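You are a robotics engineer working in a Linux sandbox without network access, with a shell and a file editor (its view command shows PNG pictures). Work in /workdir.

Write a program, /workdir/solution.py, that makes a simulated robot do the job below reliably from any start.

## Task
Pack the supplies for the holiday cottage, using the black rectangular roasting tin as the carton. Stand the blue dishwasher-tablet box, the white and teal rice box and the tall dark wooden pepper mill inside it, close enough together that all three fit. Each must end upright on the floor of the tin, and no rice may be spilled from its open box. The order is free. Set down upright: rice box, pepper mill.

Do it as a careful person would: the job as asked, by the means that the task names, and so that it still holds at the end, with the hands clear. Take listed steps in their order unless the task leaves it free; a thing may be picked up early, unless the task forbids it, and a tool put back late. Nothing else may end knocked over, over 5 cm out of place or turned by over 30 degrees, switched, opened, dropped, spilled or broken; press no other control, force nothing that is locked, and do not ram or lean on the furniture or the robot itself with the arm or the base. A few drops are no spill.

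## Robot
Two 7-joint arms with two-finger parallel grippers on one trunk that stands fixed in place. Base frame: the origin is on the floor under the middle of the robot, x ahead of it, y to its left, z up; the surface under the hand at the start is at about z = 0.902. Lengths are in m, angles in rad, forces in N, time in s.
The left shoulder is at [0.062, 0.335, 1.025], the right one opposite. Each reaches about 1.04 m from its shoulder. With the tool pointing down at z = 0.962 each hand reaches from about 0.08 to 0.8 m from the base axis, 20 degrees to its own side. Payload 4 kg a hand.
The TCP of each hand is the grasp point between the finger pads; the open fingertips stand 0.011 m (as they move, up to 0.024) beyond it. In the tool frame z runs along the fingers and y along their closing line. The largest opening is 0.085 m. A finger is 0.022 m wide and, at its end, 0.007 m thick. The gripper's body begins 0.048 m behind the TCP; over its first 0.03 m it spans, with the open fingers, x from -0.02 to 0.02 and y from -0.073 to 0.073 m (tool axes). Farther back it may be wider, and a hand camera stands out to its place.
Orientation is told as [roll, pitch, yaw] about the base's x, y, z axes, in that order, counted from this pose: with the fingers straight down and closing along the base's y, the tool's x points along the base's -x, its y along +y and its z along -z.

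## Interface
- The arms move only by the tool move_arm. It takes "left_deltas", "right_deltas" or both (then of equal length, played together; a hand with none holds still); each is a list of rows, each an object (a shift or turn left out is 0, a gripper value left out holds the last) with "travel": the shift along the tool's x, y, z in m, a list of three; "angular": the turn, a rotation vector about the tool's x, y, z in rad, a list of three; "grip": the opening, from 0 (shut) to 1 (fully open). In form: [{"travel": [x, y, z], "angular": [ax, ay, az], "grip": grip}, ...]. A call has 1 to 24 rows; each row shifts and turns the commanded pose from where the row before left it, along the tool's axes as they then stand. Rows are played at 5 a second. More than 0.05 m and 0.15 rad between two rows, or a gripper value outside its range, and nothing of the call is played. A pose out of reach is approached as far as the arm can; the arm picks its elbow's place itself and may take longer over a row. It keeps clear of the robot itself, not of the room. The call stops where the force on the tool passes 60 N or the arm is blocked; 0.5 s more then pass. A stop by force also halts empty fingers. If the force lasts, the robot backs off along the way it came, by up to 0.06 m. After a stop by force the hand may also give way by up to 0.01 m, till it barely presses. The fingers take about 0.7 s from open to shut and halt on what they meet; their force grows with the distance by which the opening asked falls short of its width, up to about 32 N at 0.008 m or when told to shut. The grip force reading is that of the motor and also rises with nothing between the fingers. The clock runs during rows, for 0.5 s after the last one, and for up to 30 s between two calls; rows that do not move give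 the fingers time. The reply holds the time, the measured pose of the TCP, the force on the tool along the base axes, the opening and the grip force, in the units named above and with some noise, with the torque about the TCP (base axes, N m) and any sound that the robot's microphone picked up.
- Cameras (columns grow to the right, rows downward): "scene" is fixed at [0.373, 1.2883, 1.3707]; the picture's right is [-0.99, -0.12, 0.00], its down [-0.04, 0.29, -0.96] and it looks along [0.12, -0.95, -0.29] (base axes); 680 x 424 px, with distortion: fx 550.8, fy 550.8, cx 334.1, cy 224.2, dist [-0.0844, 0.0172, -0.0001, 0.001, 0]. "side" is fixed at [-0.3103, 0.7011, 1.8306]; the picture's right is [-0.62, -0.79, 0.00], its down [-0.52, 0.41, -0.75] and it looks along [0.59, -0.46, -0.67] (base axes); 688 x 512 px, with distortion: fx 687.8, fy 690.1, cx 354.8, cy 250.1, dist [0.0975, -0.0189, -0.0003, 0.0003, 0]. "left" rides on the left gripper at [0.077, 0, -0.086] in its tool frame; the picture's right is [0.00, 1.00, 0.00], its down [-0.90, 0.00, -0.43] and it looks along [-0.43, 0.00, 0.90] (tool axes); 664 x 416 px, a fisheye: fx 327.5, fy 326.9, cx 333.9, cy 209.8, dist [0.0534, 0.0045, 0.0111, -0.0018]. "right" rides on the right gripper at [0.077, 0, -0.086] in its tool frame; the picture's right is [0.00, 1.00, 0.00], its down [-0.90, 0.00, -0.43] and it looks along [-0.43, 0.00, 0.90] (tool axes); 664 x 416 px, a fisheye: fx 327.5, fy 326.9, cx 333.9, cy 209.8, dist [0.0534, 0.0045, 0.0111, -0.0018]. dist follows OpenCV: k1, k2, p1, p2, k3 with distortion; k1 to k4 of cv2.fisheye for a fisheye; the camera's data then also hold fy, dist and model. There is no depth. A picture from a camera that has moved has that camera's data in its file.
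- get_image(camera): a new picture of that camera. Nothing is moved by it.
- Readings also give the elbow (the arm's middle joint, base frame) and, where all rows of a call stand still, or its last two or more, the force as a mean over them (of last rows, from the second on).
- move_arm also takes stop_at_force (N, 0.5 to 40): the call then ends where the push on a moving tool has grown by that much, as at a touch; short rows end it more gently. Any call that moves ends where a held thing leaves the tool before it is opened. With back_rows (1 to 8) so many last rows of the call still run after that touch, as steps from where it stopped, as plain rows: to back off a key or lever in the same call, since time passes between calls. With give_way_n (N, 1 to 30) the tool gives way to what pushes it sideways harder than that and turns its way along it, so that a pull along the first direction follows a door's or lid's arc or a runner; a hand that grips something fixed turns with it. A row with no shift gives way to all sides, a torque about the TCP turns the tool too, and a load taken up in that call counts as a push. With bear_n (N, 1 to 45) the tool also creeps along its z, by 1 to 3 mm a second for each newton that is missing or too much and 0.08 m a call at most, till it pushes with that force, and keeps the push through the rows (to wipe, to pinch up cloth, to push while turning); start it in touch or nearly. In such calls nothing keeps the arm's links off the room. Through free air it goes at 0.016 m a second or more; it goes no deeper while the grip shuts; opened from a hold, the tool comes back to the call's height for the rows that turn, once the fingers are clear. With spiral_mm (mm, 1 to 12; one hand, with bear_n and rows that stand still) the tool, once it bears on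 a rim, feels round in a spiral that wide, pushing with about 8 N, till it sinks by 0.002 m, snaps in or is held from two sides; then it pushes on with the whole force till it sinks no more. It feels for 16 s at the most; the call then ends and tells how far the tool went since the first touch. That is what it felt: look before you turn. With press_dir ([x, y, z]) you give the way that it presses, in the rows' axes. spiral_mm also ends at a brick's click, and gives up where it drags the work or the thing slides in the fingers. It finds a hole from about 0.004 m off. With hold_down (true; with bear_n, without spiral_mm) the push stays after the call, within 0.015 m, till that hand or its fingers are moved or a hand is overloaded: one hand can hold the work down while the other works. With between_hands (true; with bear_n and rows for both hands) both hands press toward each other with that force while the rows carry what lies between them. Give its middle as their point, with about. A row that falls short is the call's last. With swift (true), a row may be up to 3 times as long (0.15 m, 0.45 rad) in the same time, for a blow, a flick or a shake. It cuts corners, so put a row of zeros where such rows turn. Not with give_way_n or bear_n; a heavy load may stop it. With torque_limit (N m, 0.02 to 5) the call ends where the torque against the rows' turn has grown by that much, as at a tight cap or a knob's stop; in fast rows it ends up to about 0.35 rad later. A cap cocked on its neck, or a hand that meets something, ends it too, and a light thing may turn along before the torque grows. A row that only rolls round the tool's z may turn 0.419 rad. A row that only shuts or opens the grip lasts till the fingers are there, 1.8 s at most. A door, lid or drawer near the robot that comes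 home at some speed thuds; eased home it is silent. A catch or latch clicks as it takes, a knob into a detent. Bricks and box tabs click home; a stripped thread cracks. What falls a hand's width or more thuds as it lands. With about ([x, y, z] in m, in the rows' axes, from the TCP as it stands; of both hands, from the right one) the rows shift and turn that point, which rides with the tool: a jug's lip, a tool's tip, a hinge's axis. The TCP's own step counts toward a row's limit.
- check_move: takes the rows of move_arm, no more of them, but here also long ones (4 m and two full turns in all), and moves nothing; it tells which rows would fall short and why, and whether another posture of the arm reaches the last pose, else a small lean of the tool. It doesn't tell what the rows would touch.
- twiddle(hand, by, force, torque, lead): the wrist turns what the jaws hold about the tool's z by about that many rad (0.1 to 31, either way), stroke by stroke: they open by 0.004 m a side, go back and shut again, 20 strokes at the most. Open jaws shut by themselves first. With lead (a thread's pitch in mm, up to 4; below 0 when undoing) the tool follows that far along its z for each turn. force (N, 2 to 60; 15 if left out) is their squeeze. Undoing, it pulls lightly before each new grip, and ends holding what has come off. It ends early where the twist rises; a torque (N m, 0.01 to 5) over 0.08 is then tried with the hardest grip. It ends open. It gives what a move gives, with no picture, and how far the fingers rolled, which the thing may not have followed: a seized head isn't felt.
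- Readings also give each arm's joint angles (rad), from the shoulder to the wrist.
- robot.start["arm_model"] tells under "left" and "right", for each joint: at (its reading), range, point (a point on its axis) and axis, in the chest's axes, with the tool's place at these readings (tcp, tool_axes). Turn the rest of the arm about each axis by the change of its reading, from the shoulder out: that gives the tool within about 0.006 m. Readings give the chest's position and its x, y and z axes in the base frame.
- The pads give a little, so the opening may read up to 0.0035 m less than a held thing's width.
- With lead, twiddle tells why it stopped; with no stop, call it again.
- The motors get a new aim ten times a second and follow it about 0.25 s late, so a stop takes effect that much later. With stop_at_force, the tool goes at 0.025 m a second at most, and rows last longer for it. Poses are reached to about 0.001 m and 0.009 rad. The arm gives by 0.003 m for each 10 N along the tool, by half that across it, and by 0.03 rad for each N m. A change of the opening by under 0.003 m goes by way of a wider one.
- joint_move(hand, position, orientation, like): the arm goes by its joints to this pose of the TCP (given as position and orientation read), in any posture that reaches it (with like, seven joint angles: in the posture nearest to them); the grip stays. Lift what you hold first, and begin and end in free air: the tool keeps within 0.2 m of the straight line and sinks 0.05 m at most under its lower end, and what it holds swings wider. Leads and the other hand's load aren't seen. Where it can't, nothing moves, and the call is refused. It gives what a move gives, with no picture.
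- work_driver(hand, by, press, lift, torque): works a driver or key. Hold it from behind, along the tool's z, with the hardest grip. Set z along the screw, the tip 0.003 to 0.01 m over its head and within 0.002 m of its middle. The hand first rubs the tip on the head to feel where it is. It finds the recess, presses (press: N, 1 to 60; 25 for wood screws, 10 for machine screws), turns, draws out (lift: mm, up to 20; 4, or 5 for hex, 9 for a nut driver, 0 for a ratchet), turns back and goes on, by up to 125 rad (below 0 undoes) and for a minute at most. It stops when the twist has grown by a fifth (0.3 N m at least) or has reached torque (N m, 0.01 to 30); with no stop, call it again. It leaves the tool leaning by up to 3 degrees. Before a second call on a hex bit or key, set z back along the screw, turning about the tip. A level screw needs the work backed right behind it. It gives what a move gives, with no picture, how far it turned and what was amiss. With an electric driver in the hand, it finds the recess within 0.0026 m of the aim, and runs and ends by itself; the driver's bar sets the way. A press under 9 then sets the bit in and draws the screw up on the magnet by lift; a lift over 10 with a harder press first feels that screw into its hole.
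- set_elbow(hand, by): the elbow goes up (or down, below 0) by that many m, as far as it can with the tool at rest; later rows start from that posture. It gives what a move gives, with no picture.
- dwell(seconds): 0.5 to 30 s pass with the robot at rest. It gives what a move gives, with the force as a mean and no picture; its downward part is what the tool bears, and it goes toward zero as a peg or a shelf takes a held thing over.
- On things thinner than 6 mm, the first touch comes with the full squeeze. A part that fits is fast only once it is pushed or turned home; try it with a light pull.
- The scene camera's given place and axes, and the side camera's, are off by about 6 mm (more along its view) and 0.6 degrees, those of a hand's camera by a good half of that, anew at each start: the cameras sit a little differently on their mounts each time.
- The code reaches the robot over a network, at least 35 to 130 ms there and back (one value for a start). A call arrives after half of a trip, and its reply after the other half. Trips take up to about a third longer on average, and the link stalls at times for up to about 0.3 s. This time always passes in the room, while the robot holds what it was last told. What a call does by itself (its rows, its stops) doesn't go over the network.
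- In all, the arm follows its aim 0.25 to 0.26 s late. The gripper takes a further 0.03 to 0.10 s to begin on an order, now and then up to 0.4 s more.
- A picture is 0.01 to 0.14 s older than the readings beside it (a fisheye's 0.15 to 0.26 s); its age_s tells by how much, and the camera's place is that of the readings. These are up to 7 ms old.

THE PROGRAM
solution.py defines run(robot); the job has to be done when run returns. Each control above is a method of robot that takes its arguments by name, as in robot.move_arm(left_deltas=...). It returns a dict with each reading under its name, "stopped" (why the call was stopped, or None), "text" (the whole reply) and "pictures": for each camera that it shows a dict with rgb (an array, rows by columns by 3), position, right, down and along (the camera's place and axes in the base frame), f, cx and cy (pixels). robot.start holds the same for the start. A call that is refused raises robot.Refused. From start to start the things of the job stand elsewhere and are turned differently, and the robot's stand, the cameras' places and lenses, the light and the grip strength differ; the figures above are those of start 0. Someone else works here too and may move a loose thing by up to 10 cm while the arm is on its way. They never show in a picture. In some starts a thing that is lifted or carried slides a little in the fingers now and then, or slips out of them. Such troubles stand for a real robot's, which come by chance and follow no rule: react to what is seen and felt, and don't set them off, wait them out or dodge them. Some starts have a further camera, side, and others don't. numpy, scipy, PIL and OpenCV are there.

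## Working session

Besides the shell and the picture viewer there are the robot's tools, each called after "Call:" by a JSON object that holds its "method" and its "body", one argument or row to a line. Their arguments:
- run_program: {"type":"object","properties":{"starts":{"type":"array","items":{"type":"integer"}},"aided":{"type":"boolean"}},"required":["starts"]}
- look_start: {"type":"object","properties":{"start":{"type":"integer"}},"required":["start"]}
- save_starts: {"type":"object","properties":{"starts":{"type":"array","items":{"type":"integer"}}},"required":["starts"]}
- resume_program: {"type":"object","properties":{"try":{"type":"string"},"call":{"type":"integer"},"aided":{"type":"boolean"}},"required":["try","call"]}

Start 0 reads:
t: 0.0
left_position: [0.4582, 0.4283, 1.1091]
left_orientation: [0.0, -0.001, 0.0]
left_ft_force: [-0.7, 0.0, -0.9]
left_wrist_torque: [0.01, 0.04, 0.02]
left_opening: 0.0851
left_grasp_force: 0.1
left_joint angles: [0.433, 0.293, 0.946, 1.415, -0.237, 1.552, -2.644]
left_elbow: [0.1783, 0.2848, 1.4229]
right_position: [0.3715, -0.0587, 1.1992]
right_orientation: [0.0, 0.0, 0.0]
right_ft_force: [0.1, -0.7, 0.8]
right_wrist_torque: [0.04, 0.03, -0.01]
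right_opening: 0.0849
right_grasp_force: 0.0
right_joint angles: [0.698, 0.26, -0.023, 1.061, 0.005, 1.819, 2.423]
right_elbow: [0.1441, -0.2662, 1.4282]
chest position: [-0.0001, 0.0001, 1.025]
chest axes: [[1.0, -0.0002, 0.0], [0.0002, 1.0, 0.0], [0.0, 0.0, 1.0]]
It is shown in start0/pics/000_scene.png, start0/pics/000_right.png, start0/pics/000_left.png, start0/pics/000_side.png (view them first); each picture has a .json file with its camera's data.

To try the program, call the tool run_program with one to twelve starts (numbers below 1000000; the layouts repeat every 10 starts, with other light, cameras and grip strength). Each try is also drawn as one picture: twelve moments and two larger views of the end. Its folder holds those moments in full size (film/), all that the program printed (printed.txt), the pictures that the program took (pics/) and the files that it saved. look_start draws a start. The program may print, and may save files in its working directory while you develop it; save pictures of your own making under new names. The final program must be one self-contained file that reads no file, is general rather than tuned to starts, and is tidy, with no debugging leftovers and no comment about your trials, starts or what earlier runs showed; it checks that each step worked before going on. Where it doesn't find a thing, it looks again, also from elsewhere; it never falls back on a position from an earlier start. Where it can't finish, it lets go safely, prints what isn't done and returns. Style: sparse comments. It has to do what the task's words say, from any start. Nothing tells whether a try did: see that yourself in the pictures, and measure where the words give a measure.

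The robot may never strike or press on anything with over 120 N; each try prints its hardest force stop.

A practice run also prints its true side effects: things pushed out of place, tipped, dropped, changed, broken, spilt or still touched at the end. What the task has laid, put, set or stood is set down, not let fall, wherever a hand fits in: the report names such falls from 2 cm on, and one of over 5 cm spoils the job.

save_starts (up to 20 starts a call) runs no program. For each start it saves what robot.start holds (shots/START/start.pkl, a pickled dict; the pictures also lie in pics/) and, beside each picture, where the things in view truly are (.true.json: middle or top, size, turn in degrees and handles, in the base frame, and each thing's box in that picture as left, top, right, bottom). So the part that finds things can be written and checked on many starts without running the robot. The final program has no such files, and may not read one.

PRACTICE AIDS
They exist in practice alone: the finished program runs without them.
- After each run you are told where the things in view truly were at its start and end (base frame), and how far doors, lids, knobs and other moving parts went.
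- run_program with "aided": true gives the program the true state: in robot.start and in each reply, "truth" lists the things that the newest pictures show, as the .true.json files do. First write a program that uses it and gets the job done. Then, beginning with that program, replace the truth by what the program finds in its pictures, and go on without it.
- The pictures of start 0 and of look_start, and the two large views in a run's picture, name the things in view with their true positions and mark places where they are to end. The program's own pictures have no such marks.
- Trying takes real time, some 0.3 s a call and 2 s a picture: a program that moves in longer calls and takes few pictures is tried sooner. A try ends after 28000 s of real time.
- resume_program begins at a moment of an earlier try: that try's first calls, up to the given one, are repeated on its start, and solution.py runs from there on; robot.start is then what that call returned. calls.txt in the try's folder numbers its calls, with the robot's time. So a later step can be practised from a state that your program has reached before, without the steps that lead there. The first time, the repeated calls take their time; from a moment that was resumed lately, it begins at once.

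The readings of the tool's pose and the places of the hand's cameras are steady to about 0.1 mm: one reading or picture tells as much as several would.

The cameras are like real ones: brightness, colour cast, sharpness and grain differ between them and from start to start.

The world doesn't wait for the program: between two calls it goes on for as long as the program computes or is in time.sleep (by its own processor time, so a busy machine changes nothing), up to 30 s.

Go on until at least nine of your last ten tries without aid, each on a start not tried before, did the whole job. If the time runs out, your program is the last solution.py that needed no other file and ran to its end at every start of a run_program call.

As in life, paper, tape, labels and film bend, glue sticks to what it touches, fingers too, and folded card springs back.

```bash
cd /workdir; ls -laR . | head -50; cat start0/pics/*.json; nproc; free -g; python3 -c "import cv2, scipy, numpy; print(cv2.__version__, scipy.__version__, numpy.__version__)"; pip list 2>/dev/null
```

```text
.:
total 16
drwxr-xr-x  4 agent agent 4096 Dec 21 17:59 .
drwxr-xr-x 22 root  root  4096 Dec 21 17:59 ..
drwxr-xr-x  2 agent agent 4096 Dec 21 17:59 pics
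drwxr-xr-x  3 agent agent 4096 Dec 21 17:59 start0

./pics:
total 8
drwxr-xr-x 2 agent agent 4096 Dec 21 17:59 .
drwxr-xr-x 4 agent agent 4096 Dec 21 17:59 ..

./start0:
total 12
drwxr-xr-x 3 agent agent 4096 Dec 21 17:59 .
drwxr-xr-x 4 agent agent 4096 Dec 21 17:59 ..
drwxr-xr-x 2 agent agent 4096 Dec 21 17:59 pics

./start0/pics:
total 1608
drwxr-xr-x 2 agent agent   4096 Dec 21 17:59 .
drwxr-xr-x 3 agent agent   4096 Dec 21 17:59 ..
-rw-r--r-- 1 agent agent    270 Jan  1  1970 000_left.json
-rw-r--r-- 1 agent agent 349540 Jan  1  1970 000_left.png
-rw-r--r-- 1 agent agent    273 Jan  1  1970 000_right.json
-rw-r--r-- 1 agent agent 342386 Jan  1  1970 000_right.png
-rw-r--r-- 1 agent agent    273 Jan  1  1970 000_scene.json
-rw-r--r-- 1 agent agent 397519 Jan  1  1970 000_scene.png
-rw-r--r-- 1 agent agent    279 Jan  1  1970 000_side.json
-rw-r--r-- 1 agent agent 521847 Jan  1  1970 000_side.png
{"position": [0.3807, 0.4282, 1.196], "right": [-0.0009, 1.0, 0.0012], "down": [0.9025, 0.0003, 0.4307], "along": [0.4307, 0.0014, -0.9025], "f": 327.5, "cx": 333.9, "cy": 209.8, "fy": 326.9, "dist": [0.0534, 0.0045, 0.0111, -0.0018], "model": "fisheye", "age_s": 0.193}{"position": [0.2943, -0.0583, 1.2846], "right": [-0.0002, 1.0, 0.0012], "down": [0.9029, -0.0003, 0.4298], "along": [0.4298, 0.0011, -0.9029], "f": 327.5, "cx": 333.9, "cy": 209.8, "fy": 326.9, "dist": [0.0534, 0.0045, 0.0111, -0.0018], "model": "fisheye", "age_s": 0.211}{"position": [0.373, 1.2883, 1.3707], "right": [-0.9927, -0.121, 0.0], "down": [-0.0355, 0.2912, -0.956], "along": [0.1157, -0.949, -0.2934], "f": 550.8, "cx": 334.1, "cy": 224.2, "fy": 550.8, "dist": [-0.0844, 0.0172, -0.0001, 0.001, 0], "model": "radial", "age_s": 0.113}{"position": [-0.3103, 0.7011, 1.8306], "right": [-0.6162, -0.7876, 0.0],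 "down": [-0.5249, 0.4106, -0.7456], "along": [0.5872, -0.4594, -0.6664], "f": 687.8, "cx": 354.8, "cy": 250.1, "fy": 690.1, "dist": [0.0975, -0.0189, -0.0003, 0.0003, 0], "model": "radial", "age_s": 0.056}2
               total        used        free      shared  buff/cache   available
Mem:               3           0           3           0           0           3
Swap:              0           0           0
4.12.0 1.16.1 2.3.5
```

View /workdir/start0/pics/000_scene.png

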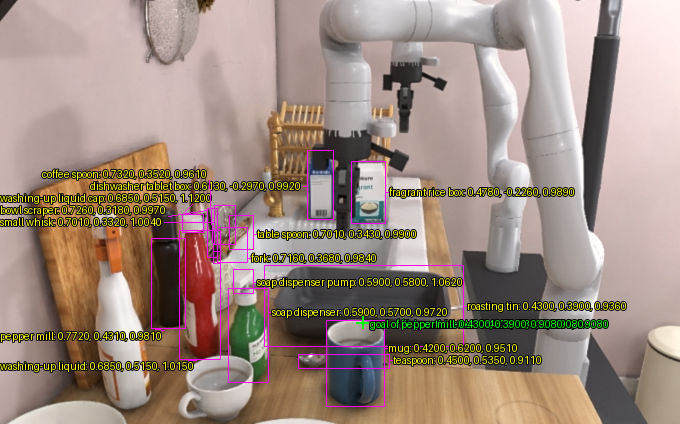

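View /workdir/start0/pics/000_right.png

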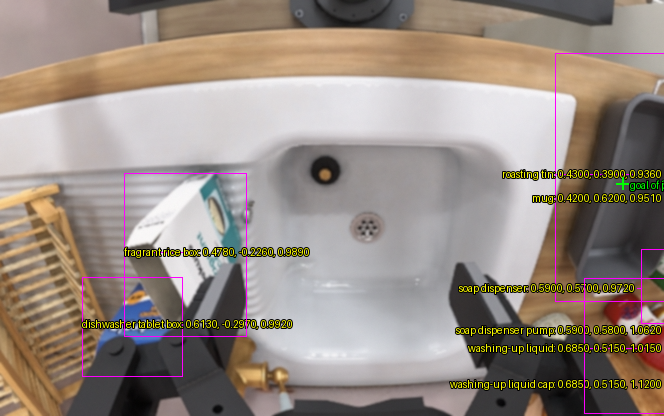

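View /workdir/start0/pics/000_left.png

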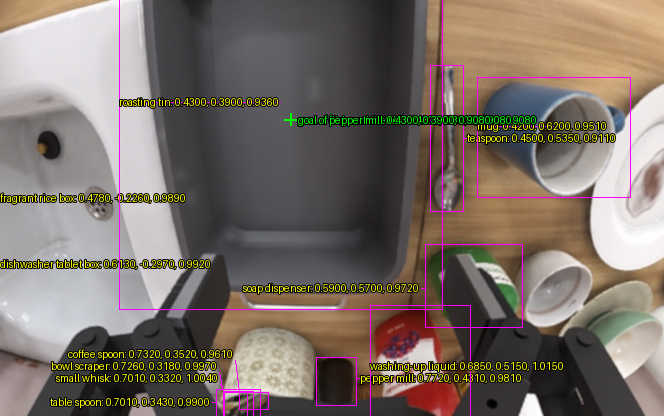

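View /workdir/start0/pics/000_side.png

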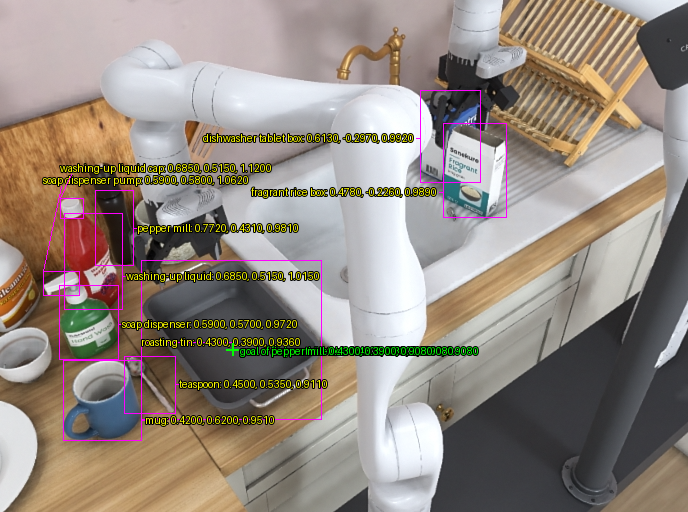

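Call:
{"method": "save_starts", "body": {
  "starts": [0,1,2,3,4,5,6,7,8,9,10,11,12,13,14,15,16,17,18,19]
}}

```text
shots/0: start.pkl, pics/000_scene.true.json, pics/000_right.true.json, pics/000_left.true.json, pics/000_side.true.json
shots/1: start.pkl, pics/000_scene.true.json, pics/000_right.true.json, pics/000_left.true.json, pics/000_side.true.json
shots/2: start.pkl, pics/000_scene.true.json, pics/000_right.true.json, pics/000_left.true.json, pics/000_side.true.json
shots/3: start.pkl, pics/000_scene.true.json, pics/000_right.true.json, pics/000_left.true.json, pics/000_side.true.json
shots/4: start.pkl, pics/000_scene.true.json, pics/000_right.true.json, pics/000_left.true.json, pics/000_side.true.json
shots/5: start.pkl, pics/000_scene.true.json, pics/000_right.true.json, pics/000_left.true.json, pics/000_side.true.json
shots/6: start.pkl, pics/000_scene.true.json, pics/000_right.true.json, pics/000_left.true.json, pics/000_side.true.json
shots/7: start.pkl, pics/000_scene.true.json, pics/000_right.true.json, pics/000_left.true.json, pics/000_side.true.json
shots/8: start.pkl, pics/000_scene.true.json, pics/000_right.true.json, pics/000_left.true.json, pics/000_side.true.json
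shots/9: start.pkl, pics/000_scene.true.json, pics/000_right.true.json, pics/000_left.true.json, pics/000_side.true.json
shots/10: start.pkl, pics/000_scene.true.json, pics/000_right.true.json, pics/000_left.true.json, pics/000_side.true.json
shots/11: start.pkl, pics/000_scene.true.json, pics/000_right.true.json, pics/000_left.true.json, pics/000_side.true.json
shots/12: start.pkl, pics/000_scene.true.json, pics/000_right.true.json, pics/000_left.true.json, pics/000_side.true.json
shots/13: start.pkl, pics/000_scene.true.json, pics/000_right.true.json, pics/000_left.true.json, pics/000_side.true.json
shots/14: start.pkl, pics/000_scene.true.json, pics/000_right.true.json, pics/000_left.true.json, pics/000_side.true.json
shots/15: start.pkl, pics/000_scene.true.json, pics/000_right.true.json, pics/000_left.true.json, pics/000_side.true.json
shots/16: start.pkl, pics/000_scene.true.json, pics/000_right.true.json, pics/000_left.true.json, pics/000_side.true.json
shots/17: start.pkl, pics/000_scene.true.json, pics/000_right.true.json, pics/000_left.true.json, pics/000_side.true.json
shots/18: start.pkl, pics/000_scene.true.json, pics/000_right.true.json, pics/000_left.true.json, pics/000_side.true.json
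shots/19: start.pkl, pics/000_scene.true.json, pics/000_right.true.json, pics/000_left.true.json, pics/000_side.true.json
```

```bash
cd /workdir; ls shots/0 shots/0/pics shots/5/pics; cat shots/0/pics/000_scene.true.json; echo; python3 -c "
import pickle, numpy as np
s=pickle.load(open('shots/0/start.pkl','rb'))
for k,v in s.items():
    if k=='pictures':
        for c,p in v.items():
            print(c,{a:(b if a!='rgb' else b.shape) for a,b in p.items()})
    else: print(k,repr(v))
"
```

```text
shots/0:
pics
start.pkl

shots/0/pics:
000_left.json
000_left.png
000_left.true.json
000_right.json
000_right.png
000_right.true.json
000_scene.json
000_scene.png
000_scene.true.json
000_side.json
000_side.png
000_side.true.json

shots/5/pics:
000_left.json
000_left.png
000_left.true.json
000_right.json
000_right.png
000_right.true.json
000_scene.json
000_scene.png
000_scene.true.json
000_side.json
000_side.png
000_side.true.json
{"time_s": 0.0, "things": [{"name": "dishwasher tablet box", "centre": [0.613, -0.297, 0.992], "size": [0.15, 0.072, 0.175], "yaw": 101.0, "tilt": 1, "foot_top_z": [0.903, 1.08], "box": [307, 150, 333, 219]}, {"name": "roasting tin", "top": [0.43, 0.39, 0.908], "size": [0.242, 0.146], "yaw": 0.0}, {"name": "fragrant rice box", "centre": [0.478, -0.226, 0.989], "size": [0.115, 0.048, 0.17], "yaw": 12.0, "tilt": 1, "foot_top_z": [0.903, 1.074], "box": [351, 161, 385, 223]}, {"name": "pepper mill", "centre": [0.772, 0.431, 0.981], "size": [0.054, 0.054, 0.155], "yaw": -90.0, "tilt": 0, "foot_top_z": [0.904, 1.059], "box": [151, 238, 185, 328]}, {"name": "roasting tin", "centre": [0.43, 0.39, 0.936], "size": [0.34, 0.2, 0.065], "yaw": 0.0, "tilt": 0, "foot_top_z": [0.904, 0.969], "handles": [[0.263, 0.39, 0.966], [0.597, 0.39, 0.966]], "box": [264, 265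, 463, 346]}, {"name": "soap dispenser pump", "centre": [0.59, 0.58, 1.062], "handles": [[0.59, 0.57, 1.069]], "moves": "slides", "axis": [0.0, 0.0, -1.0], "now": -0.0, "shut_open": [0.0, 0.013], "box": [233, 269, 253, 293]}, {"name": "teaspoon", "centre": [0.45, 0.535, 0.911], "size": [0.14, 0.029, 0.014], "yaw": 5.0, "tilt": 0, "foot_top_z": [0.904, 0.918], "handles": [[0.431, 0.533, 0.911]], "box": [298, 354, 389, 368]}, {"name": "washing-up liquid cap", "centre": [0.685, 0.515, 1.12], "size": [0.031, 0.031, 0.02], "yaw": -55.0, "tilt": 0, "foot_top_z": [1.11, 1.13], "box": [182, 214, 203, 232]}, {"name": "mug", "centre": [0.42, 0.62, 0.951], "size": [0.116, 0.078, 0.095], "yaw": 110.0, "tilt": 0, "foot_top_z": [0.904, 0.999], "handles": [[0.402, 0.67, 0.959]], "box": [326, 320, 384, 406]}, {"name": "soap dispenser", "centre": [0.59, 0.57, 0.972], "size": [0.078, 0.05, 0.137], "yaw": -90.0, "tilt": 0, "foot_top_z": [0.904, 1.041], "box": [228, 288, 268, 382]}, {"name": "table spoon", "centre": [0.701, 0.343, 0.99], "size": [0.04, 0.011, 0.205], "yaw": 129.0, "tilt": 39, "foot_top_z": [0.906, 1.074], "box": [229, 215, 253, 249]}, {"name": "small whisk", "centre": [0.701, 0.332, 1.004], "size": [0.039, 0.039, 0.188], "yaw": -69.0, "tilt": 4, "foot_top_z": [0.908, 1.099], "box": [214, 205, 235, 244]}, {"name": "washing-up liquid", "centre": [0.685, 0.515, 1.015], "size": [0.078, 0.05, 0.223], "yaw": -55.0, "tilt": 0, "foot_top_z": [0.904, 1.127], "box": [179, 230, 220, 359]}, {"name": "fork", "centre": [0.716, 0.368, 0.984], "size": [0.026, 0.011, 0.19], "yaw": -38.0, "tilt": 40, "foot_top_z": [0.903, 1.066], "box": [217, 227, 247, 262]}, {"name": "bowl scraper", "centre": [0.726, 0.318, 0.997], "size": [0.049, 0.009, 0.175], "yaw": -64.0, "tilt": 8, "foot_top_z": [0.907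, 1.087], "box": [207, 208, 217, 257]}, {"name": "coffee spoon", "centre": [0.732, 0.352, 0.961], "size": [0.028, 0.009, 0.122], "yaw": 115.0, "tilt": 36, "foot_top_z": [0.906, 1.015], "box": [213, 251, 220, 263]}]}
stopped None
text 't: 0.0\nleft_position: [0.4582, 0.4283, 1.1091]\nleft_orientation: [0.0, -0.001, 0.0]\nleft_ft_force: [-0.7, 0.0, -0.9]\nleft_wrist_torque: [0.01, 0.04, 0.02]\nleft_opening: 0.0851\nleft_grasp_force: 0.1\nleft_joint angles: [0.433, 0.293, 0.946, 1.415, -0.237, 1.552, -2.644]\nleft_elbow: [0.1783, 0.2848, 1.4229]\nright_position: [0.3715, -0.0587, 1.1992]\nright_orientation: [0.0, 0.0, 0.0]\nright_ft_force: [0.1, -0.7, 0.8]\nright_wrist_torque: [0.04, 0.03, -0.01]\nright_opening: 0.0849\nright_grasp_force: 0.0\nright_joint angles: [0.698, 0.26, -0.023, 1.061, 0.005, 1.819, 2.423]\nright_elbow: [0.1441, -0.2662, 1.4282]\nchest position: [-0.0001, 0.0001, 1.025]\nchest axes: [[1.0, -0.0002, 0.0], [0.0002, 1.0, 0.0], [0.0, 0.0, 1.0]]'
t 0.0
left_position [0.4582, 0.4283, 1.1091]
left_orientation [0.0, -0.001, 0.0]
left_ft_force [-0.7, 0.0, -0.9]
left_wrist_torque [0.01, 0.04, 0.02]
left_opening 0.0851
left_grasp_force 0.1
left_joint angles [0.433, 0.293, 0.946, 1.415, -0.237, 1.552, -2.644]
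left_elbow [0.1783, 0.2848, 1.4229]
right_position [0.3715, -0.0587, 1.1992]
right_orientation [0.0, 0.0, 0.0]
right_ft_force [0.1, -0.7, 0.8]
right_wrist_torque [0.04, 0.03, -0.01]
right_opening 0.0849
right_grasp_force 0.0
right_joint angles [0.698, 0.26, -0.023, 1.061, 0.005, 1.819, 2.423]
right_elbow [0.1441, -0.2662, 1.4282]
chest position [-0.0001, 0.0001, 1.025]
chest axes [[1.0, -0.0002, 0.0], [0.0002, 1.0, 0.0], [0.0, 0.0, 1.0]]
scene {'position': array([0.373 , 1.2883, 1.3707]), 'right': array([-0.9927, -0.121 ,  0.    ]), 'down': array([-0.0355,  0.2912, -0.956 ]), 'along': array([ 0.1157, -0.949 , -0.2934]), 'f': 550.8, 'cx': 334.1, 'cy': 224.2, 'fy': 550.8, 'dist': array([-0.0844,  0.0172, -0.0001,  0.001 ,  0.    ]), 'model': 'radial', 'age_s': 0.113, 'rgb': (424, 680, 3)}
right {'position': array([ 0.2943, -0.0583,  1.2846]), 'right': array([-2.0e-04,  1.0e+00,  1.2e-03]), 'down': array([ 9.029e-01, -3.000e-04,  4.298e-01]), 'along': array([ 0.4298,  0.0011, -0.9029]), 'f': 327.5, 'cx': 333.9, 'cy': 209.8, 'fy': 326.9, 'dist': array([ 0.0534,  0.0045,  0.0111, -0.0018]), 'model': 'fisheye', 'age_s': 0.211, 'rgb': (416, 664, 3)}
left {'position': array([0.3807, 0.4282, 1.196 ]), 'right': array([-9.0e-04,  1.0e+00,  1.2e-03]), 'down': array([9.025e-01, 3.000e-04, 4.307e-01]), 'along': array([ 0.4307,  0.0014, -0.9025]), 'f': 327.5, 'cx': 333.9, 'cy': 209.8, 'fy': 326.9, 'dist': array([ 0.0534,  0.0045,  0.0111, -0.0018]), 'model': 'fisheye', 'age_s': 0.193, 'rgb': (416, 664, 3)}
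side {'position': array([-0.3103,  0.7011,  1.8306]), 'right': array([-0.6162, -0.7876,  0.    ]), 'down': array([-0.5249,  0.4106, -0.7456]), 'along': array([ 0.5872, -0.4594, -0.6664]), 'f': 687.8, 'cx': 354.8, 'cy': 250.1, 'fy': 690.1, 'dist': array([ 0.0975, -0.0189, -0.0003,  0.0003,  0.    ]), 'model': 'radial', 'age_s': 0.056, 'rgb': (512, 688, 3)}
arm_model {'left': {'at': [0.43354, 0.29374, 0.94667, 1.41511, -0.23702, 1.55073, -2.64505], 'range': [[-3.05433, 3.05433], [-2.19911, 2.19911], [-3.05433, 3.05433], [0.03491, 2.53073], [-3.05433, 3.05433], [-2.04204, 2.04204], [-3.05433, 3.05433]], 'point': [[0.06, 0.33, -0.1284], [0.0623, 0.3349, 0.0], [0.1202, 0.3151, 0.2014], [0.1784, 0.284, 0.4012], [0.3645, 0.3779, 0.3959], [0.4577, 0.4282, 0.3939], [0.458, 0.4282, 0.2264]], 'axis': [[0.0, 0.0, -1.0], [0.42, 0.9075, 0.0], [0.2627, -0.1216, 0.9572], [-0.4594, 0.8566, 0.2349], [0.879, 0.4765, -0.0187], [-0.4766, 0.8791, 0.0001], [0.0011, 0.0008, -1.0]], 'slides': [False, False, False, False, False, False, False], 'tcp': [0.4582, 0.4283, 0.0844], 'tool_axes': [[-1.0, -0.0002, -0.0011], [-0.0002, 1.0, 0.0008], [0.0011, 0.0008, -1.0]]}, 'right': {'at': [0.69831, 0.26093, -0.02199, 1.06116, 0.00559, 1.81916, 2.42339], 'range': [[-3.05433, 3.05433], [-2.19911, 2.19911], [-3.05433, 3.05433], [0.03491, 2.53073], [-3.05433, 3.05433], [-2.04204, 2.04204], [-3.05433, 3.05433]], 'point': [[0.06, -0.33, -0.1284], [0.0635, -0.3341, 0.0], [0.1091, -0.3041, 0.2033], [0.1465, -0.2644, 0.4066], [0.2944, -0.1267, 0.4579], [0.3716, -0.0591, 0.484], [0.3715, -0.0588, 0.3166]], 'axis': [[0.0, 0.0, 1.0], [-0.6429, 0.766, 0.0], [-0.1976, -0.1658, -0.9662], [-0.659, 0.7521, 0.0057], [-0.7299, -0.6377, -0.2463], [-0.658, 0.753, 0.0003], [-0.0002, -0.0005, 1.0]], 'slides': [False, False, False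, False, False, False, False], 'tcp': [0.3716, -0.0588, 0.1745], 'tool_axes': [[-1.0, 0.0001, -0.0002], [0.0001, 1.0, 0.0005], [0.0002, 0.0005, -1.0]]}}
```

```bash
cd /workdir; cat > tools_list.py <<'E'
import json,glob,pickle,sys
for s in range(20):
    th={}
    for f in glob.glob(f'shots/{s}/pics/*.true.json'):
        for t in json.load(open(f))['things']:
            if 'centre' in t: th[t['name']]=t
    st=pickle.load(open(f'shots/{s}/start.pkl','rb'))
    print('==',s,list(st['pictures']),st['left_position'],st['right_position'],st['left_orientation'],st['right_orientation'],st['chest position'], st['chest axes'][0])
    for n,t in sorted(th.items()):
        if s<10 or n in('dishwasher tablet box','fragrant rice box','pepper mill','roasting tin'): print('   ',n,t['centre'],t.get('size'),t.get('yaw'),t.get('tilt'),t.get('foot_top_z'))
E
python3 tools_list.py
```

```text
== 0 ['scene', 'right', 'left', 'side'] [0.4582, 0.4283, 1.1091] [0.3715, -0.0587, 1.1992] [0.0, -0.001, 0.0] [0.0, 0.0, 0.0] [-0.0001, 0.0001, 1.025] [1.0, -0.0002, 0.0]
    bowl scraper [0.726, 0.318, 0.997] [0.049, 0.009, 0.175] -64.0 8 [0.907, 1.087]
    coffee spoon [0.732, 0.352, 0.961] [0.028, 0.009, 0.122] 115.0 36 [0.906, 1.015]
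    dishwasher tablet box [0.613, -0.297, 0.992] [0.15, 0.072, 0.175] 101.0 1 [0.903, 1.08]
    fork [0.716, 0.368, 0.984] [0.026, 0.011, 0.19] -38.0 40 [0.903, 1.066]
    fragrant rice box [0.478, -0.226, 0.989] [0.115, 0.048, 0.17] 12.0 1 [0.903, 1.074]
    mug [0.42, 0.62, 0.951] [0.116, 0.078, 0.095] 110.0 0 [0.904, 0.999]
    pepper mill [0.772, 0.431, 0.981] [0.054, 0.054, 0.155] -90.0 0 [0.904, 1.059]
    roasting tin [0.43, 0.39, 0.936] [0.34, 0.2, 0.065] 0.0 0 [0.904, 0.969]
    small whisk [0.701, 0.332, 1.004] [0.039, 0.039, 0.188] -69.0 4 [0.908, 1.099]
    soap dispenser [0.59, 0.57, 0.972] [0.078, 0.05, 0.137] -90.0 0 [0.904, 1.041]
    soap dispenser pump [0.59, 0.58, 1.062] None None None None
    table spoon [0.701, 0.343, 0.99] [0.04, 0.011, 0.205] 129.0 39 [0.906, 1.074]
    teaspoon [0.45, 0.535, 0.911] [0.14, 0.029, 0.014] 5.0 0 [0.904, 0.918]
    washing-up liquid [0.685, 0.515, 1.015] [0.078, 0.05, 0.223] -55.0 0 [0.904, 1.127]
    washing-up liquid cap [0.685, 0.515, 1.12] [0.031, 0.031, 0.02] -55.0 0 [1.11, 1.13]
== 1 ['scene', 'right', 'left', 'side'] [0.3698, 0.2737, 1.1823] [0.4571, -0.0504, 1.1435] [0.0, 0.0, 0.0] [0.0, 0.0, 0.0] [-0.0001, -0.0001, 1.0248] [1.0, -0.0002, 0.0]
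    dishwasher tablet [0.69, -0.308, 0.929] [0.026, 0.036, 0.014] -90.0 1 [0.922, 0.936]
    dishwasher tablet box [0.69, -0.259, 0.992] [0.15, 0.072, 0.175] -90.0 1 [0.904, 1.08]
    fragrant rice box [0.58, -0.302, 0.99] [0.115, 0.048, 0.17] 168.0 1 [0.905, 1.075]
    pepper mill [0.872, 0.481, 0.981] [0.054, 0.054, 0.155] -90.0 0 [0.904, 1.059]
    roasting tin [0.53, 0.44, 0.936] [0.34, 0.2, 0.065] 0.0 0 [0.904, 0.969]
    sink plug [0.575, -0.03, 0.751] [0.053, 0.053, 0.029] -90.0 0 [0.737, 0.766]
    tap heat collar [0.831, -0.122, 0.975] None None None None
    tap lever [0.831, -0.091, 1.01] None None None None
    tap spout [0.814, -0.11, 1.16] None None None None
== 2 ['scene', 'right', 'left', 'side'] [0.3813, 0.2572, 1.1872] [0.3745, -0.0373, 1.109] [0.0, 0.0, 0.0] [0.0, 0.0, 0.0] [-0.0001, -0.0002, 1.0249] [1.0, -0.0002, 0.0]
    bowl scraper [0.776, 0.318, 0.997] [0.049, 0.009, 0.175] -64.0 8 [0.907, 1.087]
    dishwasher tablet [0.655, -0.319, 0.929] [0.026, 0.036, 0.014] -142.0 1 [0.921, 0.936]
    dishwasher tablet box [0.642, -0.328, 0.992] [0.15, 0.072, 0.175] -142.0 1 [0.904, 1.081]
    fragrant rice box [0.501, -0.344, 0.99] [0.115, 0.048, 0.17] -81.0 1 [0.904, 1.076]
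    mug [0.47, 0.62, 0.951] [0.116, 0.078, 0.095] 110.0 0 [0.904, 0.999]
    pepper mill [0.822, 0.431, 0.981] [0.054, 0.054, 0.155] -90.0 0 [0.904, 1.059]
    roasting tin [0.48, 0.39, 0.936] [0.34, 0.2, 0.065] 0.0 0 [0.904, 0.969]
    sink plug [0.525, -0.08, 0.751] [0.053, 0.053, 0.029] -90.0 0 [0.737, 0.766]
    small whisk [0.751, 0.332, 1.004] [0.039, 0.039, 0.188] -69.0 4 [0.908, 1.099]
    soap dispenser pump [0.64, 0.58, 1.062] None None None None
    table spoon [0.751, 0.343, 0.99] [0.04, 0.011, 0.205] 129.0 39 [0.906, 1.074]
    tap lever [0.781, -0.141, 1.01] None None None None
    tap spout [0.764, -0.16, 1.16] None None None None
    teaspoon [0.5, 0.535, 0.911] [0.14, 0.029, 0.014] 5.0 0 [0.904, 0.918]
== 3 ['scene', 'right', 'left', 'side'] [0.3047, 0.2206, 1.2242] [0.374, -0.0404, 1.1091] [0.0, 0.0, 0.0] [0.0, 0.0, 0.0] [0.0002, 0.0001, 1.0248] [1.0, 0.0, 0.0]
    dishwasher tablet [0.595, -0.296, 0.928] [0.026, 0.036, 0.014] -112.0 1 [0.921, 0.936]
    dishwasher tablet box [0.601, -0.28, 0.992] [0.15, 0.072, 0.175] -112.0 1 [0.903, 1.08]
    fragrant rice box [0.49, -0.327, 0.99] [0.115, 0.048, 0.17] -90.0 1 [0.904, 1.075]
    pepper mill [0.822, 0.431, 0.981] [0.054, 0.054, 0.155] -90.0 0 [0.904, 1.059]
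    roasting tin [0.48, 0.39, 0.936] [0.34, 0.2, 0.065] 0.0 0 [0.904, 0.969]
    sink plug [0.525, -0.08, 0.751] [0.053, 0.053, 0.029] -90.0 0 [0.737, 0.766]
    tap heat collar [0.781, -0.172, 0.975] None None None None
    tap lever [0.781, -0.141, 1.01] None None None None
    tap spout [0.764, -0.159, 1.16] None None None None
== 4 ['scene', 'right', 'left', 'side'] [0.372, 0.2706, 1.1373] [0.3759, -0.0048, 1.2378] [0.0, 0.0, 0.0] [0.0, 0.0, 0.0] [0.0001, 0.0001, 1.0248] [1.0, -0.0002, 0.0]
    bowl scraper [0.726, 0.368, 0.997] [0.049, 0.009, 0.175] -64.0 8 [0.907, 1.087]
    coffee spoon [0.732, 0.402, 0.961] [0.028, 0.009, 0.122] 115.0 36 [0.906, 1.015]
    dishwasher tablet box [0.559, -0.276, 0.992] [0.15, 0.072, 0.175] 76.0 1 [0.904, 1.081]
    fork [0.747, 0.37, 0.98] [0.026, 0.011, 0.19] 141.0 43 [0.906, 1.053]
    fragrant rice box [0.44, -0.277, 0.99] [0.115, 0.048, 0.17] -90.0 1 [0.904, 1.075]
    pepper mill [0.772, 0.481, 0.981] [0.054, 0.054, 0.155] -90.0 0 [0.904, 1.059]
    roasting tin [0.43, 0.44, 0.936] [0.34, 0.2, 0.065] 0.0 0 [0.904, 0.969]
    slim spoon [0.747, 0.354, 1.004] [0.032, 0.01, 0.19] 104.0 8 [0.908, 1.101]
    slotted turner [0.761, 0.341, 1.025] [0.048, 0.018, 0.308] -120.0 45 [0.898, 1.152]
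    small whisk [0.701, 0.382, 1.004] [0.039, 0.039, 0.188] -69.0 4 [0.908, 1.099]
    table spoon [0.701, 0.393, 0.99] [0.04, 0.011, 0.205] 129.0 39 [0.906, 1.074]
    tap spout [0.714, -0.11, 1.16] None None None None
    teaspoon [0.45, 0.585, 0.911] [0.14, 0.029, 0.014] 5.0 0 [0.904, 0.918]
== 5 ['scene', 'right', 'left', 'side'] [0.4432, 0.4436, 1.1434] [0.3741, -0.0394, 1.2282] [0.0, -0.002, 0.0] [0.0, 0.0, 0.0] [-0.0, -0.0001, 1.0247] [1.0, -0.0002, 0.0]
    bowl scraper [0.726, 0.318, 0.997] [0.049, 0.009, 0.175] -64.0 8 [0.907, 1.087]
    dishwasher tablet box [0.56, -0.233, 0.991] [0.15, 0.072, 0.175] -13.0 1 [0.903, 1.079]
    fork [0.716, 0.368, 0.984] [0.026, 0.011, 0.19] -38.0 40 [0.903, 1.066]
    fragrant rice box [0.506, -0.355, 0.99] [0.115, 0.048, 0.17] 1.0 1 [0.905, 1.075]
    mug [0.42, 0.62, 0.951] [0.116, 0.078, 0.095] 110.0 0 [0.904, 0.999]
    pepper mill [0.772, 0.431, 0.981] [0.054, 0.054, 0.155] -90.0 0 [0.904, 1.059]
    pepper mill head [0.772, 0.431, 1.087] None None None None
    roasting tin [0.43, 0.39, 0.936] [0.34, 0.2, 0.065] 0.0 0 [0.904, 0.969]
    small whisk [0.701, 0.332, 1.004] [0.039, 0.039, 0.188] -69.0 4 [0.908, 1.099]
    soap dispenser [0.59, 0.57, 0.972] [0.078, 0.05, 0.137] -90.0 0 [0.904, 1.041]
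    soap dispenser pump [0.59, 0.58, 1.062] None None None None
    table spoon [0.701, 0.343, 0.99] [0.04, 0.011, 0.205] 129.0 39 [0.906, 1.074]
    teaspoon [0.45, 0.535, 0.911] [0.14, 0.029, 0.014] 5.0 0 [0.904, 0.918]
    washing-up liquid [0.685, 0.515, 1.015] [0.078, 0.05, 0.223] -55.0 0 [0.904, 1.127]
    washing-up liquid cap [0.685, 0.515, 1.12] [0.031, 0.031, 0.02] -55.0 0 [1.11, 1.13]
== 6 ['scene', 'right', 'left', 'side'] [0.3525, 0.2951, 1.1866] [0.4599, -0.0124, 1.1454] [0.0, 0.0, 0.0] [0.002, -0.002, 0.0] [-0.0001, -0.0, 1.0249] [1.0, 0.0, 0.0]
    dishwasher tablet [0.527, -0.259, 0.928] [0.026, 0.036, 0.014] -98.0 1 [0.921, 0.936]
    dishwasher tablet box [0.529, -0.242, 0.992] [0.15, 0.072, 0.175] -98.0 1 [0.903, 1.08]
    fragrant rice box [0.44, -0.277, 0.99] [0.115, 0.048, 0.17] -90.0 1 [0.904, 1.075]
    pepper mill [0.772, 0.481, 0.981] [0.054, 0.054, 0.155] -90.0 0 [0.904, 1.059]
    roasting tin [0.43, 0.44, 0.936] [0.34, 0.2, 0.065] 0.0 0 [0.904, 0.969]
    sink plug [0.475, -0.03, 0.751] [0.053, 0.053, 0.029] -90.0 0 [0.737, 0.766]
    small whisk [0.701, 0.382, 1.004] [0.039, 0.039, 0.188] -69.0 4 [0.908, 1.099]
    table spoon [0.701, 0.393, 0.99] [0.04, 0.011, 0.205] 129.0 39 [0.906, 1.074]
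    tap heat collar [0.731, -0.122, 0.975] None None None None
    tap lever [0.731, -0.091, 1.01] None None None None
    tap spout [0.714, -0.109, 1.16] None None None None
== 7 ['scene', 'right', 'left', 'side'] [0.3962, 0.3725, 1.1603] [0.3748, -0.0325, 1.1088] [0.0, -0.002, 0.0] [0.0, 0.0, 0.0] [-0.0001, -0.0, 1.0248] [1.0, -0.0002, 0.0]
    bowl scraper [0.776, 0.368, 0.997] [0.049, 0.009, 0.175] -64.0 8 [0.907, 1.087]
    dishwasher tablet box [0.647, -0.3, 0.992] [0.15, 0.072, 0.175] 0.0 1 [0.905, 1.08]
    fork [0.766, 0.418, 0.984] [0.026, 0.011, 0.19] -38.0 40 [0.903, 1.066]
    fragrant rice box [0.49, -0.277, 0.99] [0.115, 0.048, 0.17] -90.0 1 [0.904, 1.075]
    mug [0.47, 0.67, 0.951] [0.116, 0.078, 0.095] 110.0 0 [0.904, 0.999]
    pepper mill [0.822, 0.481, 0.981] [0.054, 0.054, 0.155] -90.0 0 [0.904, 1.059]
    roasting tin [0.444, 0.413, 0.936] [0.34, 0.2, 0.065] 9.0 0 [0.904, 0.969]
    sink plug [0.525, -0.03, 0.751] [0.053, 0.053, 0.029] -90.0 0 [0.737, 0.766]
    small whisk [0.751, 0.382, 1.004] [0.039, 0.039, 0.188] -69.0 4 [0.908, 1.099]
    soap dispenser [0.64, 0.62, 0.972] [0.078, 0.05, 0.137] -90.0 0 [0.904, 1.041]
    soap dispenser pump [0.64, 0.63, 1.062] None None None None
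    table spoon [0.751, 0.393, 0.99] [0.04, 0.011, 0.205] 129.0 39 [0.906, 1.074]
    tap spout [0.764, -0.11, 1.16] None None None None
    teaspoon [0.5, 0.585, 0.911] [0.14, 0.029, 0.014] 5.0 0 [0.904, 0.918]
    washing-up liquid cap [0.735, 0.565, 1.12] [0.031, 0.031, 0.02] -55.0 0 [1.11, 1.13]
== 8 ['scene', 'right', 'left', 'side'] [0.3195, 0.1983, 1.1977] [0.4556, -0.0612, 1.1091] [0.0, 0.0, 0.0] [0.0, 0.0, 0.0] [-0.0001, 0.0, 1.0247] [1.0, -0.0002, 0.0]
    dishwasher tablet box [0.609, -0.252, 0.991] [0.15, 0.072, 0.175] -13.0 1 [0.903, 1.079]
    fragrant rice box [0.49, -0.327, 0.99] [0.115, 0.048, 0.17] -90.0 1 [0.904, 1.075]
    pepper mill [0.822, 0.431, 0.981] [0.054, 0.054, 0.155] -90.0 0 [0.904, 1.059]
    roasting tin [0.48, 0.39, 0.936] [0.34, 0.2, 0.065] 0.0 0 [0.904, 0.969]
    sink plug [0.525, -0.08, 0.751] [0.053, 0.053, 0.029] -90.0 0 [0.737, 0.766]
    tap heat collar [0.781, -0.172, 0.975] None None None None
    tap lever [0.781, -0.141, 1.01] None None None None
    tap spout [0.764, -0.16, 1.16] None None None None
== 9 ['scene', 'right', 'left', 'side'] [0.4016, 0.3663, 1.1766] [0.3681, -0.0759, 1.1352] [0.0, 0.0, 0.0] [0.0, 0.0, 0.0] [0.0, 0.0002, 1.0248] [1.0, -0.0002, 0.0]
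    dishwasher tablet box [0.699, -0.339, 0.992] [0.15, 0.072, 0.175] 153.0 1 [0.904, 1.081]
    fragrant rice box [0.54, -0.327, 0.99] [0.115, 0.048, 0.17] -90.0 1 [0.904, 1.075]
    mug [0.52, 0.62, 0.951] [0.116, 0.078, 0.095] 110.0 0 [0.904, 0.999]
    pepper mill [0.872, 0.431, 0.981] [0.054, 0.054, 0.155] -90.0 0 [0.904, 1.059]
    roasting tin [0.53, 0.39, 0.936] [0.34, 0.2, 0.065] 0.0 0 [0.904, 0.969]
    sink plug [0.575, -0.08, 0.751] [0.053, 0.053, 0.029] -90.0 0 [0.737, 0.766]
    small whisk [0.801, 0.332, 1.004] [0.039, 0.039, 0.188] -69.0 4 [0.908, 1.099]
    soap dispenser [0.69, 0.57, 0.972] [0.078, 0.05, 0.137] -90.0 0 [0.904, 1.041]
    soap dispenser pump [0.69, 0.58, 1.062] None None None None
    table spoon [0.801, 0.343, 0.99] [0.04, 0.011, 0.205] 129.0 39 [0.906, 1.074]
    teaspoon [0.55, 0.535, 0.911] [0.14, 0.029, 0.014] 5.0 0 [0.904, 0.918]
    washing-up liquid [0.785, 0.515, 1.015] [0.078, 0.05, 0.223] -55.0 0 [0.904, 1.127]
    washing-up liquid cap [0.785, 0.515, 1.12] [0.031, 0.031, 0.02] -55.0 0 [1.11, 1.13]
== 10 ['scene', 'right', 'left', 'side'] [0.3694, 0.274, 1.1539] [0.3704, -0.0659, 1.193] [0.0, 0.0, 0.0] [0.0, 0.0, 0.0] [0.0001, -0.0001, 1.0248] [1.0, -0.0002, 0.0]
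    dishwasher tablet box [0.613, -0.297, 0.992] [0.15, 0.072, 0.175] 101.0 1 [0.903, 1.08]
    fragrant rice box [0.478, -0.226, 0.989] [0.115, 0.048, 0.17] 12.0 1 [0.903, 1.074]
    pepper mill [0.772, 0.431, 0.981] [0.054, 0.054, 0.155] -90.0 0 [0.904, 1.059]
    roasting tin [0.43, 0.39, 0.936] [0.34, 0.2, 0.065] 0.0 0 [0.904, 0.969]
== 11 ['scene', 'right', 'left', 'side'] [0.3195, 0.3307, 1.2067] [0.4597, -0.0114, 1.146] [0.0, 0.0, 0.0] [0.0, 0.0, 0.0] [0.0001, 0.0, 1.0248] [1.0, -0.0002, 0.0]
    dishwasher tablet box [0.69, -0.259, 0.992] [0.15, 0.072, 0.175] -90.0 1 [0.904, 1.08]
    fragrant rice box [0.58, -0.302, 0.99] [0.115, 0.048, 0.17] 168.0 1 [0.905, 1.075]
    pepper mill [0.872, 0.481, 0.981] [0.054, 0.054, 0.155] -90.0 0 [0.904, 1.059]
    roasting tin [0.53, 0.44, 0.936] [0.34, 0.2, 0.065] 0.0 0 [0.904, 0.969]
== 12 ['scene', 'right', 'left', 'side'] [0.3555, 0.2917, 1.2005] [0.4524, -0.0792, 1.1092] [0.0, 0.0, 0.0] [0.0, -0.002, 0.0] [-0.0, -0.0001, 1.0248] [1.0, -0.0002, 0.0]
    dishwasher tablet box [0.642, -0.328, 0.992] [0.15, 0.072, 0.175] -142.0 1 [0.904, 1.081]
    fragrant rice box [0.501, -0.344, 0.99] [0.115, 0.048, 0.17] -81.0 1 [0.904, 1.076]
    pepper mill [0.822, 0.431, 0.981] [0.054, 0.054, 0.155] -90.0 0 [0.904, 1.059]
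    roasting tin [0.48, 0.39, 0.936] [0.34, 0.2, 0.065] 0.0 0 [0.904, 0.969]
== 13 ['scene', 'right', 'left', 'side'] [0.4467, 0.4236, 1.1341] [0.3755, -0.0237, 1.1091] [0.002, -0.002, 0.0] [0.0, 0.0, 0.0] [0.0001, 0.0002, 1.0249] [1.0, -0.0002, 0.0]
    dishwasher tablet box [0.601, -0.28, 0.992] [0.15, 0.072, 0.175] -112.0 1 [0.903, 1.08]
    fragrant rice box [0.49, -0.327, 0.99] [0.115, 0.048, 0.17] -90.0 1 [0.904, 1.075]
    pepper mill [0.822, 0.431, 0.981] [0.054, 0.054, 0.155] -90.0 0 [0.904, 1.059]
    roasting tin [0.48, 0.39, 0.936] [0.34, 0.2, 0.065] 0.0 0 [0.904, 0.969]
== 14 ['scene', 'right', 'left', 'side'] [0.3826, 0.3858, 1.1716] [0.3721, -0.0548, 1.1542] [0.0, 0.0, 0.0] [0.0, 0.0, 0.0] [0.0001, -0.0001, 1.0248] [1.0, -0.0002, 0.0]
    dishwasher tablet box [0.559, -0.276, 0.992] [0.15, 0.072, 0.175] 76.0 1 [0.904, 1.081]
    fragrant rice box [0.44, -0.277, 0.99] [0.115, 0.048, 0.17] -90.0 1 [0.904, 1.075]
    pepper mill [0.772, 0.481, 0.981] [0.054, 0.054, 0.155] -90.0 0 [0.904, 1.059]
    roasting tin [0.43, 0.44, 0.936] [0.34, 0.2, 0.065] 0.0 0 [0.904, 0.969]
== 15 ['scene', 'right', 'left', 'side'] [0.3759, 0.2656, 1.1655] [0.3724, -0.0548, 1.1469] [0.0, -0.002, 0.0] [0.0, 0.0, 0.0] [0.0001, 0.0, 1.0249] [1.0, -0.0002, 0.0]
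    dishwasher tablet box [0.56, -0.233, 0.991] [0.15, 0.072, 0.175] -13.0 1 [0.903, 1.079]
    fragrant rice box [0.506, -0.355, 0.99] [0.115, 0.048, 0.17] 1.0 1 [0.905, 1.075]
    pepper mill [0.772, 0.431, 0.981] [0.054, 0.054, 0.155] -90.0 0 [0.904, 1.059]
    roasting tin [0.43, 0.39, 0.936] [0.34, 0.2, 0.065] 0.0 0 [0.904, 0.969]
== 16 ['scene', 'right', 'left', 'side'] [0.3344, 0.3154, 1.1932] [0.3758, -0.0152, 1.1091] [0.0, 0.0, 0.0] [0.0, 0.0, 0.0] [0.0, -0.0001, 1.0248] [1.0, -0.0002, 0.0]
    dishwasher tablet box [0.529, -0.242, 0.992] [0.15, 0.072, 0.175] -98.0 1 [0.903, 1.08]
    fragrant rice box [0.44, -0.277, 0.99] [0.115, 0.048, 0.17] -90.0 1 [0.904, 1.075]
    pepper mill [0.772, 0.481, 0.981] [0.054, 0.054, 0.155] -90.0 0 [0.904, 1.059]
    roasting tin [0.43, 0.44, 0.936] [0.34, 0.2, 0.065] 0.0 0 [0.904, 0.969]
== 17 ['scene', 'right', 'left', 'side'] [0.3972, 0.371, 1.1644] [0.3719, -0.0566, 1.1668] [0.0, 0.0, 0.0] [0.0, 0.0, 0.0] [0.0001, 0.0, 1.0248] [1.0, -0.0002, 0.0]
    dishwasher tablet box [0.647, -0.3, 0.992] [0.15, 0.072, 0.175] 0.0 1 [0.905, 1.08]
    fragrant rice box [0.49, -0.277, 0.99] [0.115, 0.048, 0.17] -90.0 1 [0.904, 1.075]
    pepper mill [0.822, 0.481, 0.981] [0.054, 0.054, 0.155] -90.0 0 [0.904, 1.059]
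    roasting tin [0.444, 0.413, 0.936] [0.34, 0.2, 0.065] 9.0 0 [0.904, 0.969]
== 18 ['scene', 'right', 'left', 'side'] [0.3908, 0.2421, 1.171] [0.4575, -0.0452, 1.1553] [0.0, 0.0, 0.0] [0.0, 0.0, 0.0] [-0.0, 0.0001, 1.0248] [1.0, -0.0002, 0.0]
    dishwasher tablet box [0.609, -0.252, 0.991] [0.15, 0.072, 0.175] -13.0 1 [0.903, 1.079]
    fragrant rice box [0.49, -0.327, 0.99] [0.115, 0.048, 0.17] -90.0 1 [0.904, 1.075]
    pepper mill [0.822, 0.431, 0.981] [0.054, 0.054, 0.155] -90.0 0 [0.904, 1.059]
    roasting tin [0.48, 0.39, 0.936] [0.34, 0.2, 0.065] 0.0 0 [0.904, 0.969]
== 19 ['scene', 'right', 'left', 'side'] [0.3142, 0.2073, 1.2257] [0.374, -0.0403, 1.173] [-0.002, 0.0, 0.0] [0.0, 0.0, 0.0] [-0.0, -0.0001, 1.0248] [1.0, -0.0002, 0.0]
    dishwasher tablet box [0.699, -0.339, 0.992] [0.15, 0.072, 0.175] 153.0 1 [0.904, 1.081]
    fragrant rice box [0.54, -0.327, 0.99] [0.115, 0.048, 0.17] -90.0 1 [0.904, 1.075]
    pepper mill [0.872, 0.431, 0.981] [0.054, 0.054, 0.155] -90.0 0 [0.904, 1.059]
    roasting tin [0.53, 0.39, 0.936] [0.34, 0.2, 0.065] 0.0 0 [0.904, 0.969]
```

```bash
cd /workdir; mkdir -p v; python3 -c "
import pickle, numpy as np, cv2
for cam in ['scene','side','left','right']:
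  ims=[]
  for s in range(10):
    st=pickle.load(open(f'shots/{s}/start.pkl','rb'))
    if cam in st['pictures']:
        im=st['pictures'][cam]['rgb']; print(s,cam,im.shape,st['pictures'][cam]['position'],st['pictures'][cam]['f'],st['pictures'][cam]['dist'],st['pictures'][cam]['model'])
        im=cv2.resize(im[:,:,::-1],(660,420))
    else: im=np.zeros((420,660,3),np.uint8)
    cv2.putText(im,str(s),(10,30),0,1,(0,0,255),2)
    ims.append(im)
  ims+= [np.zeros_like(im)]*2
  cv2.imwrite(f'v/{cam}.jpg',np.vstack([np.hstack(ims[i:i+3]) for i in range(0,12,3)]))
"
```

```text
0 scene (424, 680, 3) [0.373  1.2883 1.3707] 550.8 [-0.0844  0.0172 -0.0001  0.001   0.    ] radial
1 scene (424, 680, 3) [0.5288 1.2827 1.603 ] 550.8 [-0.0844  0.0172 -0.0001  0.001   0.    ] radial
2 scene (424, 680, 3) [-1.0882  1.2647  1.9259] 550.8 [-0.0844  0.0172 -0.0001  0.001   0.    ] radial
3 scene (424, 680, 3) [ 0.0305 -0.0041  1.5067] 351.1 [-0.0844  0.0172 -0.0001  0.001   0.    ] radial
4 scene (424, 680, 3) [0.0296 0.0134 1.5069] 401.4 [-0.0844  0.0172 -0.0001  0.001   0.    ] radial
5 scene (424, 680, 3) [-0.025   0.7592  1.3947] 455.6 [-0.0844  0.0172 -0.0001  0.001   0.    ] radial
6 scene (424, 680, 3) [-0.2511  0.6732  1.3007] 532.6 [-0.0844  0.0172 -0.0001  0.001   0.    ] radial
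7 scene (424, 680, 3) [0.0324 0.0136 1.5122] 306.9 [-0.0844  0.0172 -0.0001  0.001   0.    ] radial
8 scene (424, 680, 3) [3.4300e-02 1.0000e-04 1.5141e+00] 326.5 [-0.0844  0.0172 -0.0001  0.001   0.    ] radial
9 scene (424, 680, 3) [ 3.2600e-02 -1.3000e-03  1.5104e+00] 332.1 [-0.0844  0.0172 -0.0001  0.001   0.    ] radial
0 side (512, 688, 3) [-0.3103  0.7011  1.8306] 687.8 [ 0.0975 -0.0189 -0.0003  0.0003  0.    ] radial
1 side (512, 688, 3) [ 0.6543 -0.069   2.0351] 443.3 [ 0.0975 -0.0189 -0.0003  0.0003  0.    ] radial
2 side (512, 688, 3) [ 0.4292 -0.5488  1.8461] 449.3 [ 0.0975 -0.0189 -0.0003  0.0003  0.    ] radial
3 side (512, 688, 3) [ 0.6223 -0.6508  1.7591] 510.4 [ 0.0975 -0.0189 -0.0003  0.0003  0.    ] radial
4 side (512, 688, 3) [0.5113 0.3563 2.0062] 420.9 [ 0.0975 -0.0189 -0.0003  0.0003  0.    ] radial
5 side (512, 688, 3) [ 0.5502 -0.5443  1.8425] 463.1 [ 0.0975 -0.0189 -0.0003  0.0003  0.    ] radial
6 side (512, 688, 3) [ 0.6078 -0.5298  1.8427] 500.6 [ 0.0975 -0.0189 -0.0003  0.0003  0.    ] radial
7 side (512, 688, 3) [ 0.4121 -0.5711  1.7921] 506.3 [ 0.0975 -0.0189 -0.0003  0.0003  0.    ] radial
8 side (512, 688, 3) [ 0.21   -0.4317  1.8509] 384.7 [ 0.0975 -0.0189 -0.0003  0.0003  0.    ] radial
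9 side (512, 688, 3) [0.4897 0.0987 2.0269] 383.6 [ 0.0975 -0.0189 -0.0003  0.0003  0.    ] radial
0 left (416, 664, 3) [0.3807 0.4282 1.196 ] 327.5 [ 0.0534  0.0045  0.0111 -0.0018] fisheye
1 left (416, 664, 3) [0.2932 0.2729 1.2689] 327.5 [ 0.0534  0.0045  0.0111 -0.0018] fisheye
2 left (416, 664, 3) [0.3048 0.2572 1.2738] 327.5 [ 0.0534  0.0045  0.0111 -0.0018] fisheye
3 left (416, 664, 3) [0.2285 0.2211 1.3111] 327.5 [ 0.0534  0.0045  0.0111 -0.0018] fisheye
4 left (416, 664, 3) [0.2946 0.2706 1.2239] 327.5 [ 0.0534  0.0045  0.0111 -0.0018] fisheye
5 left (416, 664, 3) [0.3666 0.4439 1.23  ] 327.5 [ 0.0534  0.0045  0.0111 -0.0018] fisheye
6 left (416, 664, 3) [0.2757 0.2945 1.2736] 327.5 [ 0.0534  0.0045  0.0111 -0.0018] fisheye
7 left (416, 664, 3) [0.3185 0.3728 1.2472] 327.5 [ 0.0534  0.0045  0.0111 -0.0018] fisheye
8 left (416, 664, 3) [0.2435 0.1981 1.2844] 327.5 [ 0.0534  0.0045  0.0111 -0.0018] fisheye
9 left (416, 664, 3) [0.3239 0.3664 1.2632] 327.5 [ 0.0534  0.0045  0.0111 -0.0018] fisheye
0 right (416, 664, 3) [ 0.2943 -0.0583  1.2846] 327.5 [ 0.0534  0.0045  0.0111 -0.0018] fisheye
1 right (416, 664, 3) [ 0.3799 -0.0509  1.2289] 327.5 [ 0.0534  0.0045  0.0111 -0.0018] fisheye
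2 right (416, 664, 3) [ 0.2979 -0.0373  1.1948] 327.5 [ 0.0534  0.0045  0.0111 -0.0018] fisheye
3 right (416, 664, 3) [ 0.2978 -0.0405  1.1944] 327.5 [ 0.0534  0.0045  0.0111 -0.0018] fisheye
4 right (416, 664, 3) [ 0.299  -0.0043  1.3234] 327.5 [ 0.0534  0.0045  0.0111 -0.0018] fisheye
5 right (416, 664, 3) [ 0.2978 -0.0396  1.3135] 327.5 [ 0.0534  0.0045  0.0111 -0.0018] fisheye
6 right (416, 664, 3) [ 0.3811 -0.0128  1.23  ] 327.5 [ 0.0534  0.0045  0.0111 -0.0018] fisheye
7 right (416, 664, 3) [ 0.2976 -0.032   1.1945] 327.5 [ 0.0534  0.0045  0.0111 -0.0018] fisheye
8 right (416, 664, 3) [ 0.3792 -0.0617  1.1947] 327.5 [ 0.0534  0.0045  0.0111 -0.0018] fisheye
9 right (416, 664, 3) [ 0.291  -0.0754  1.2209] 327.5 [ 0.0534  0.0045  0.0111 -0.0018] fisheye
```

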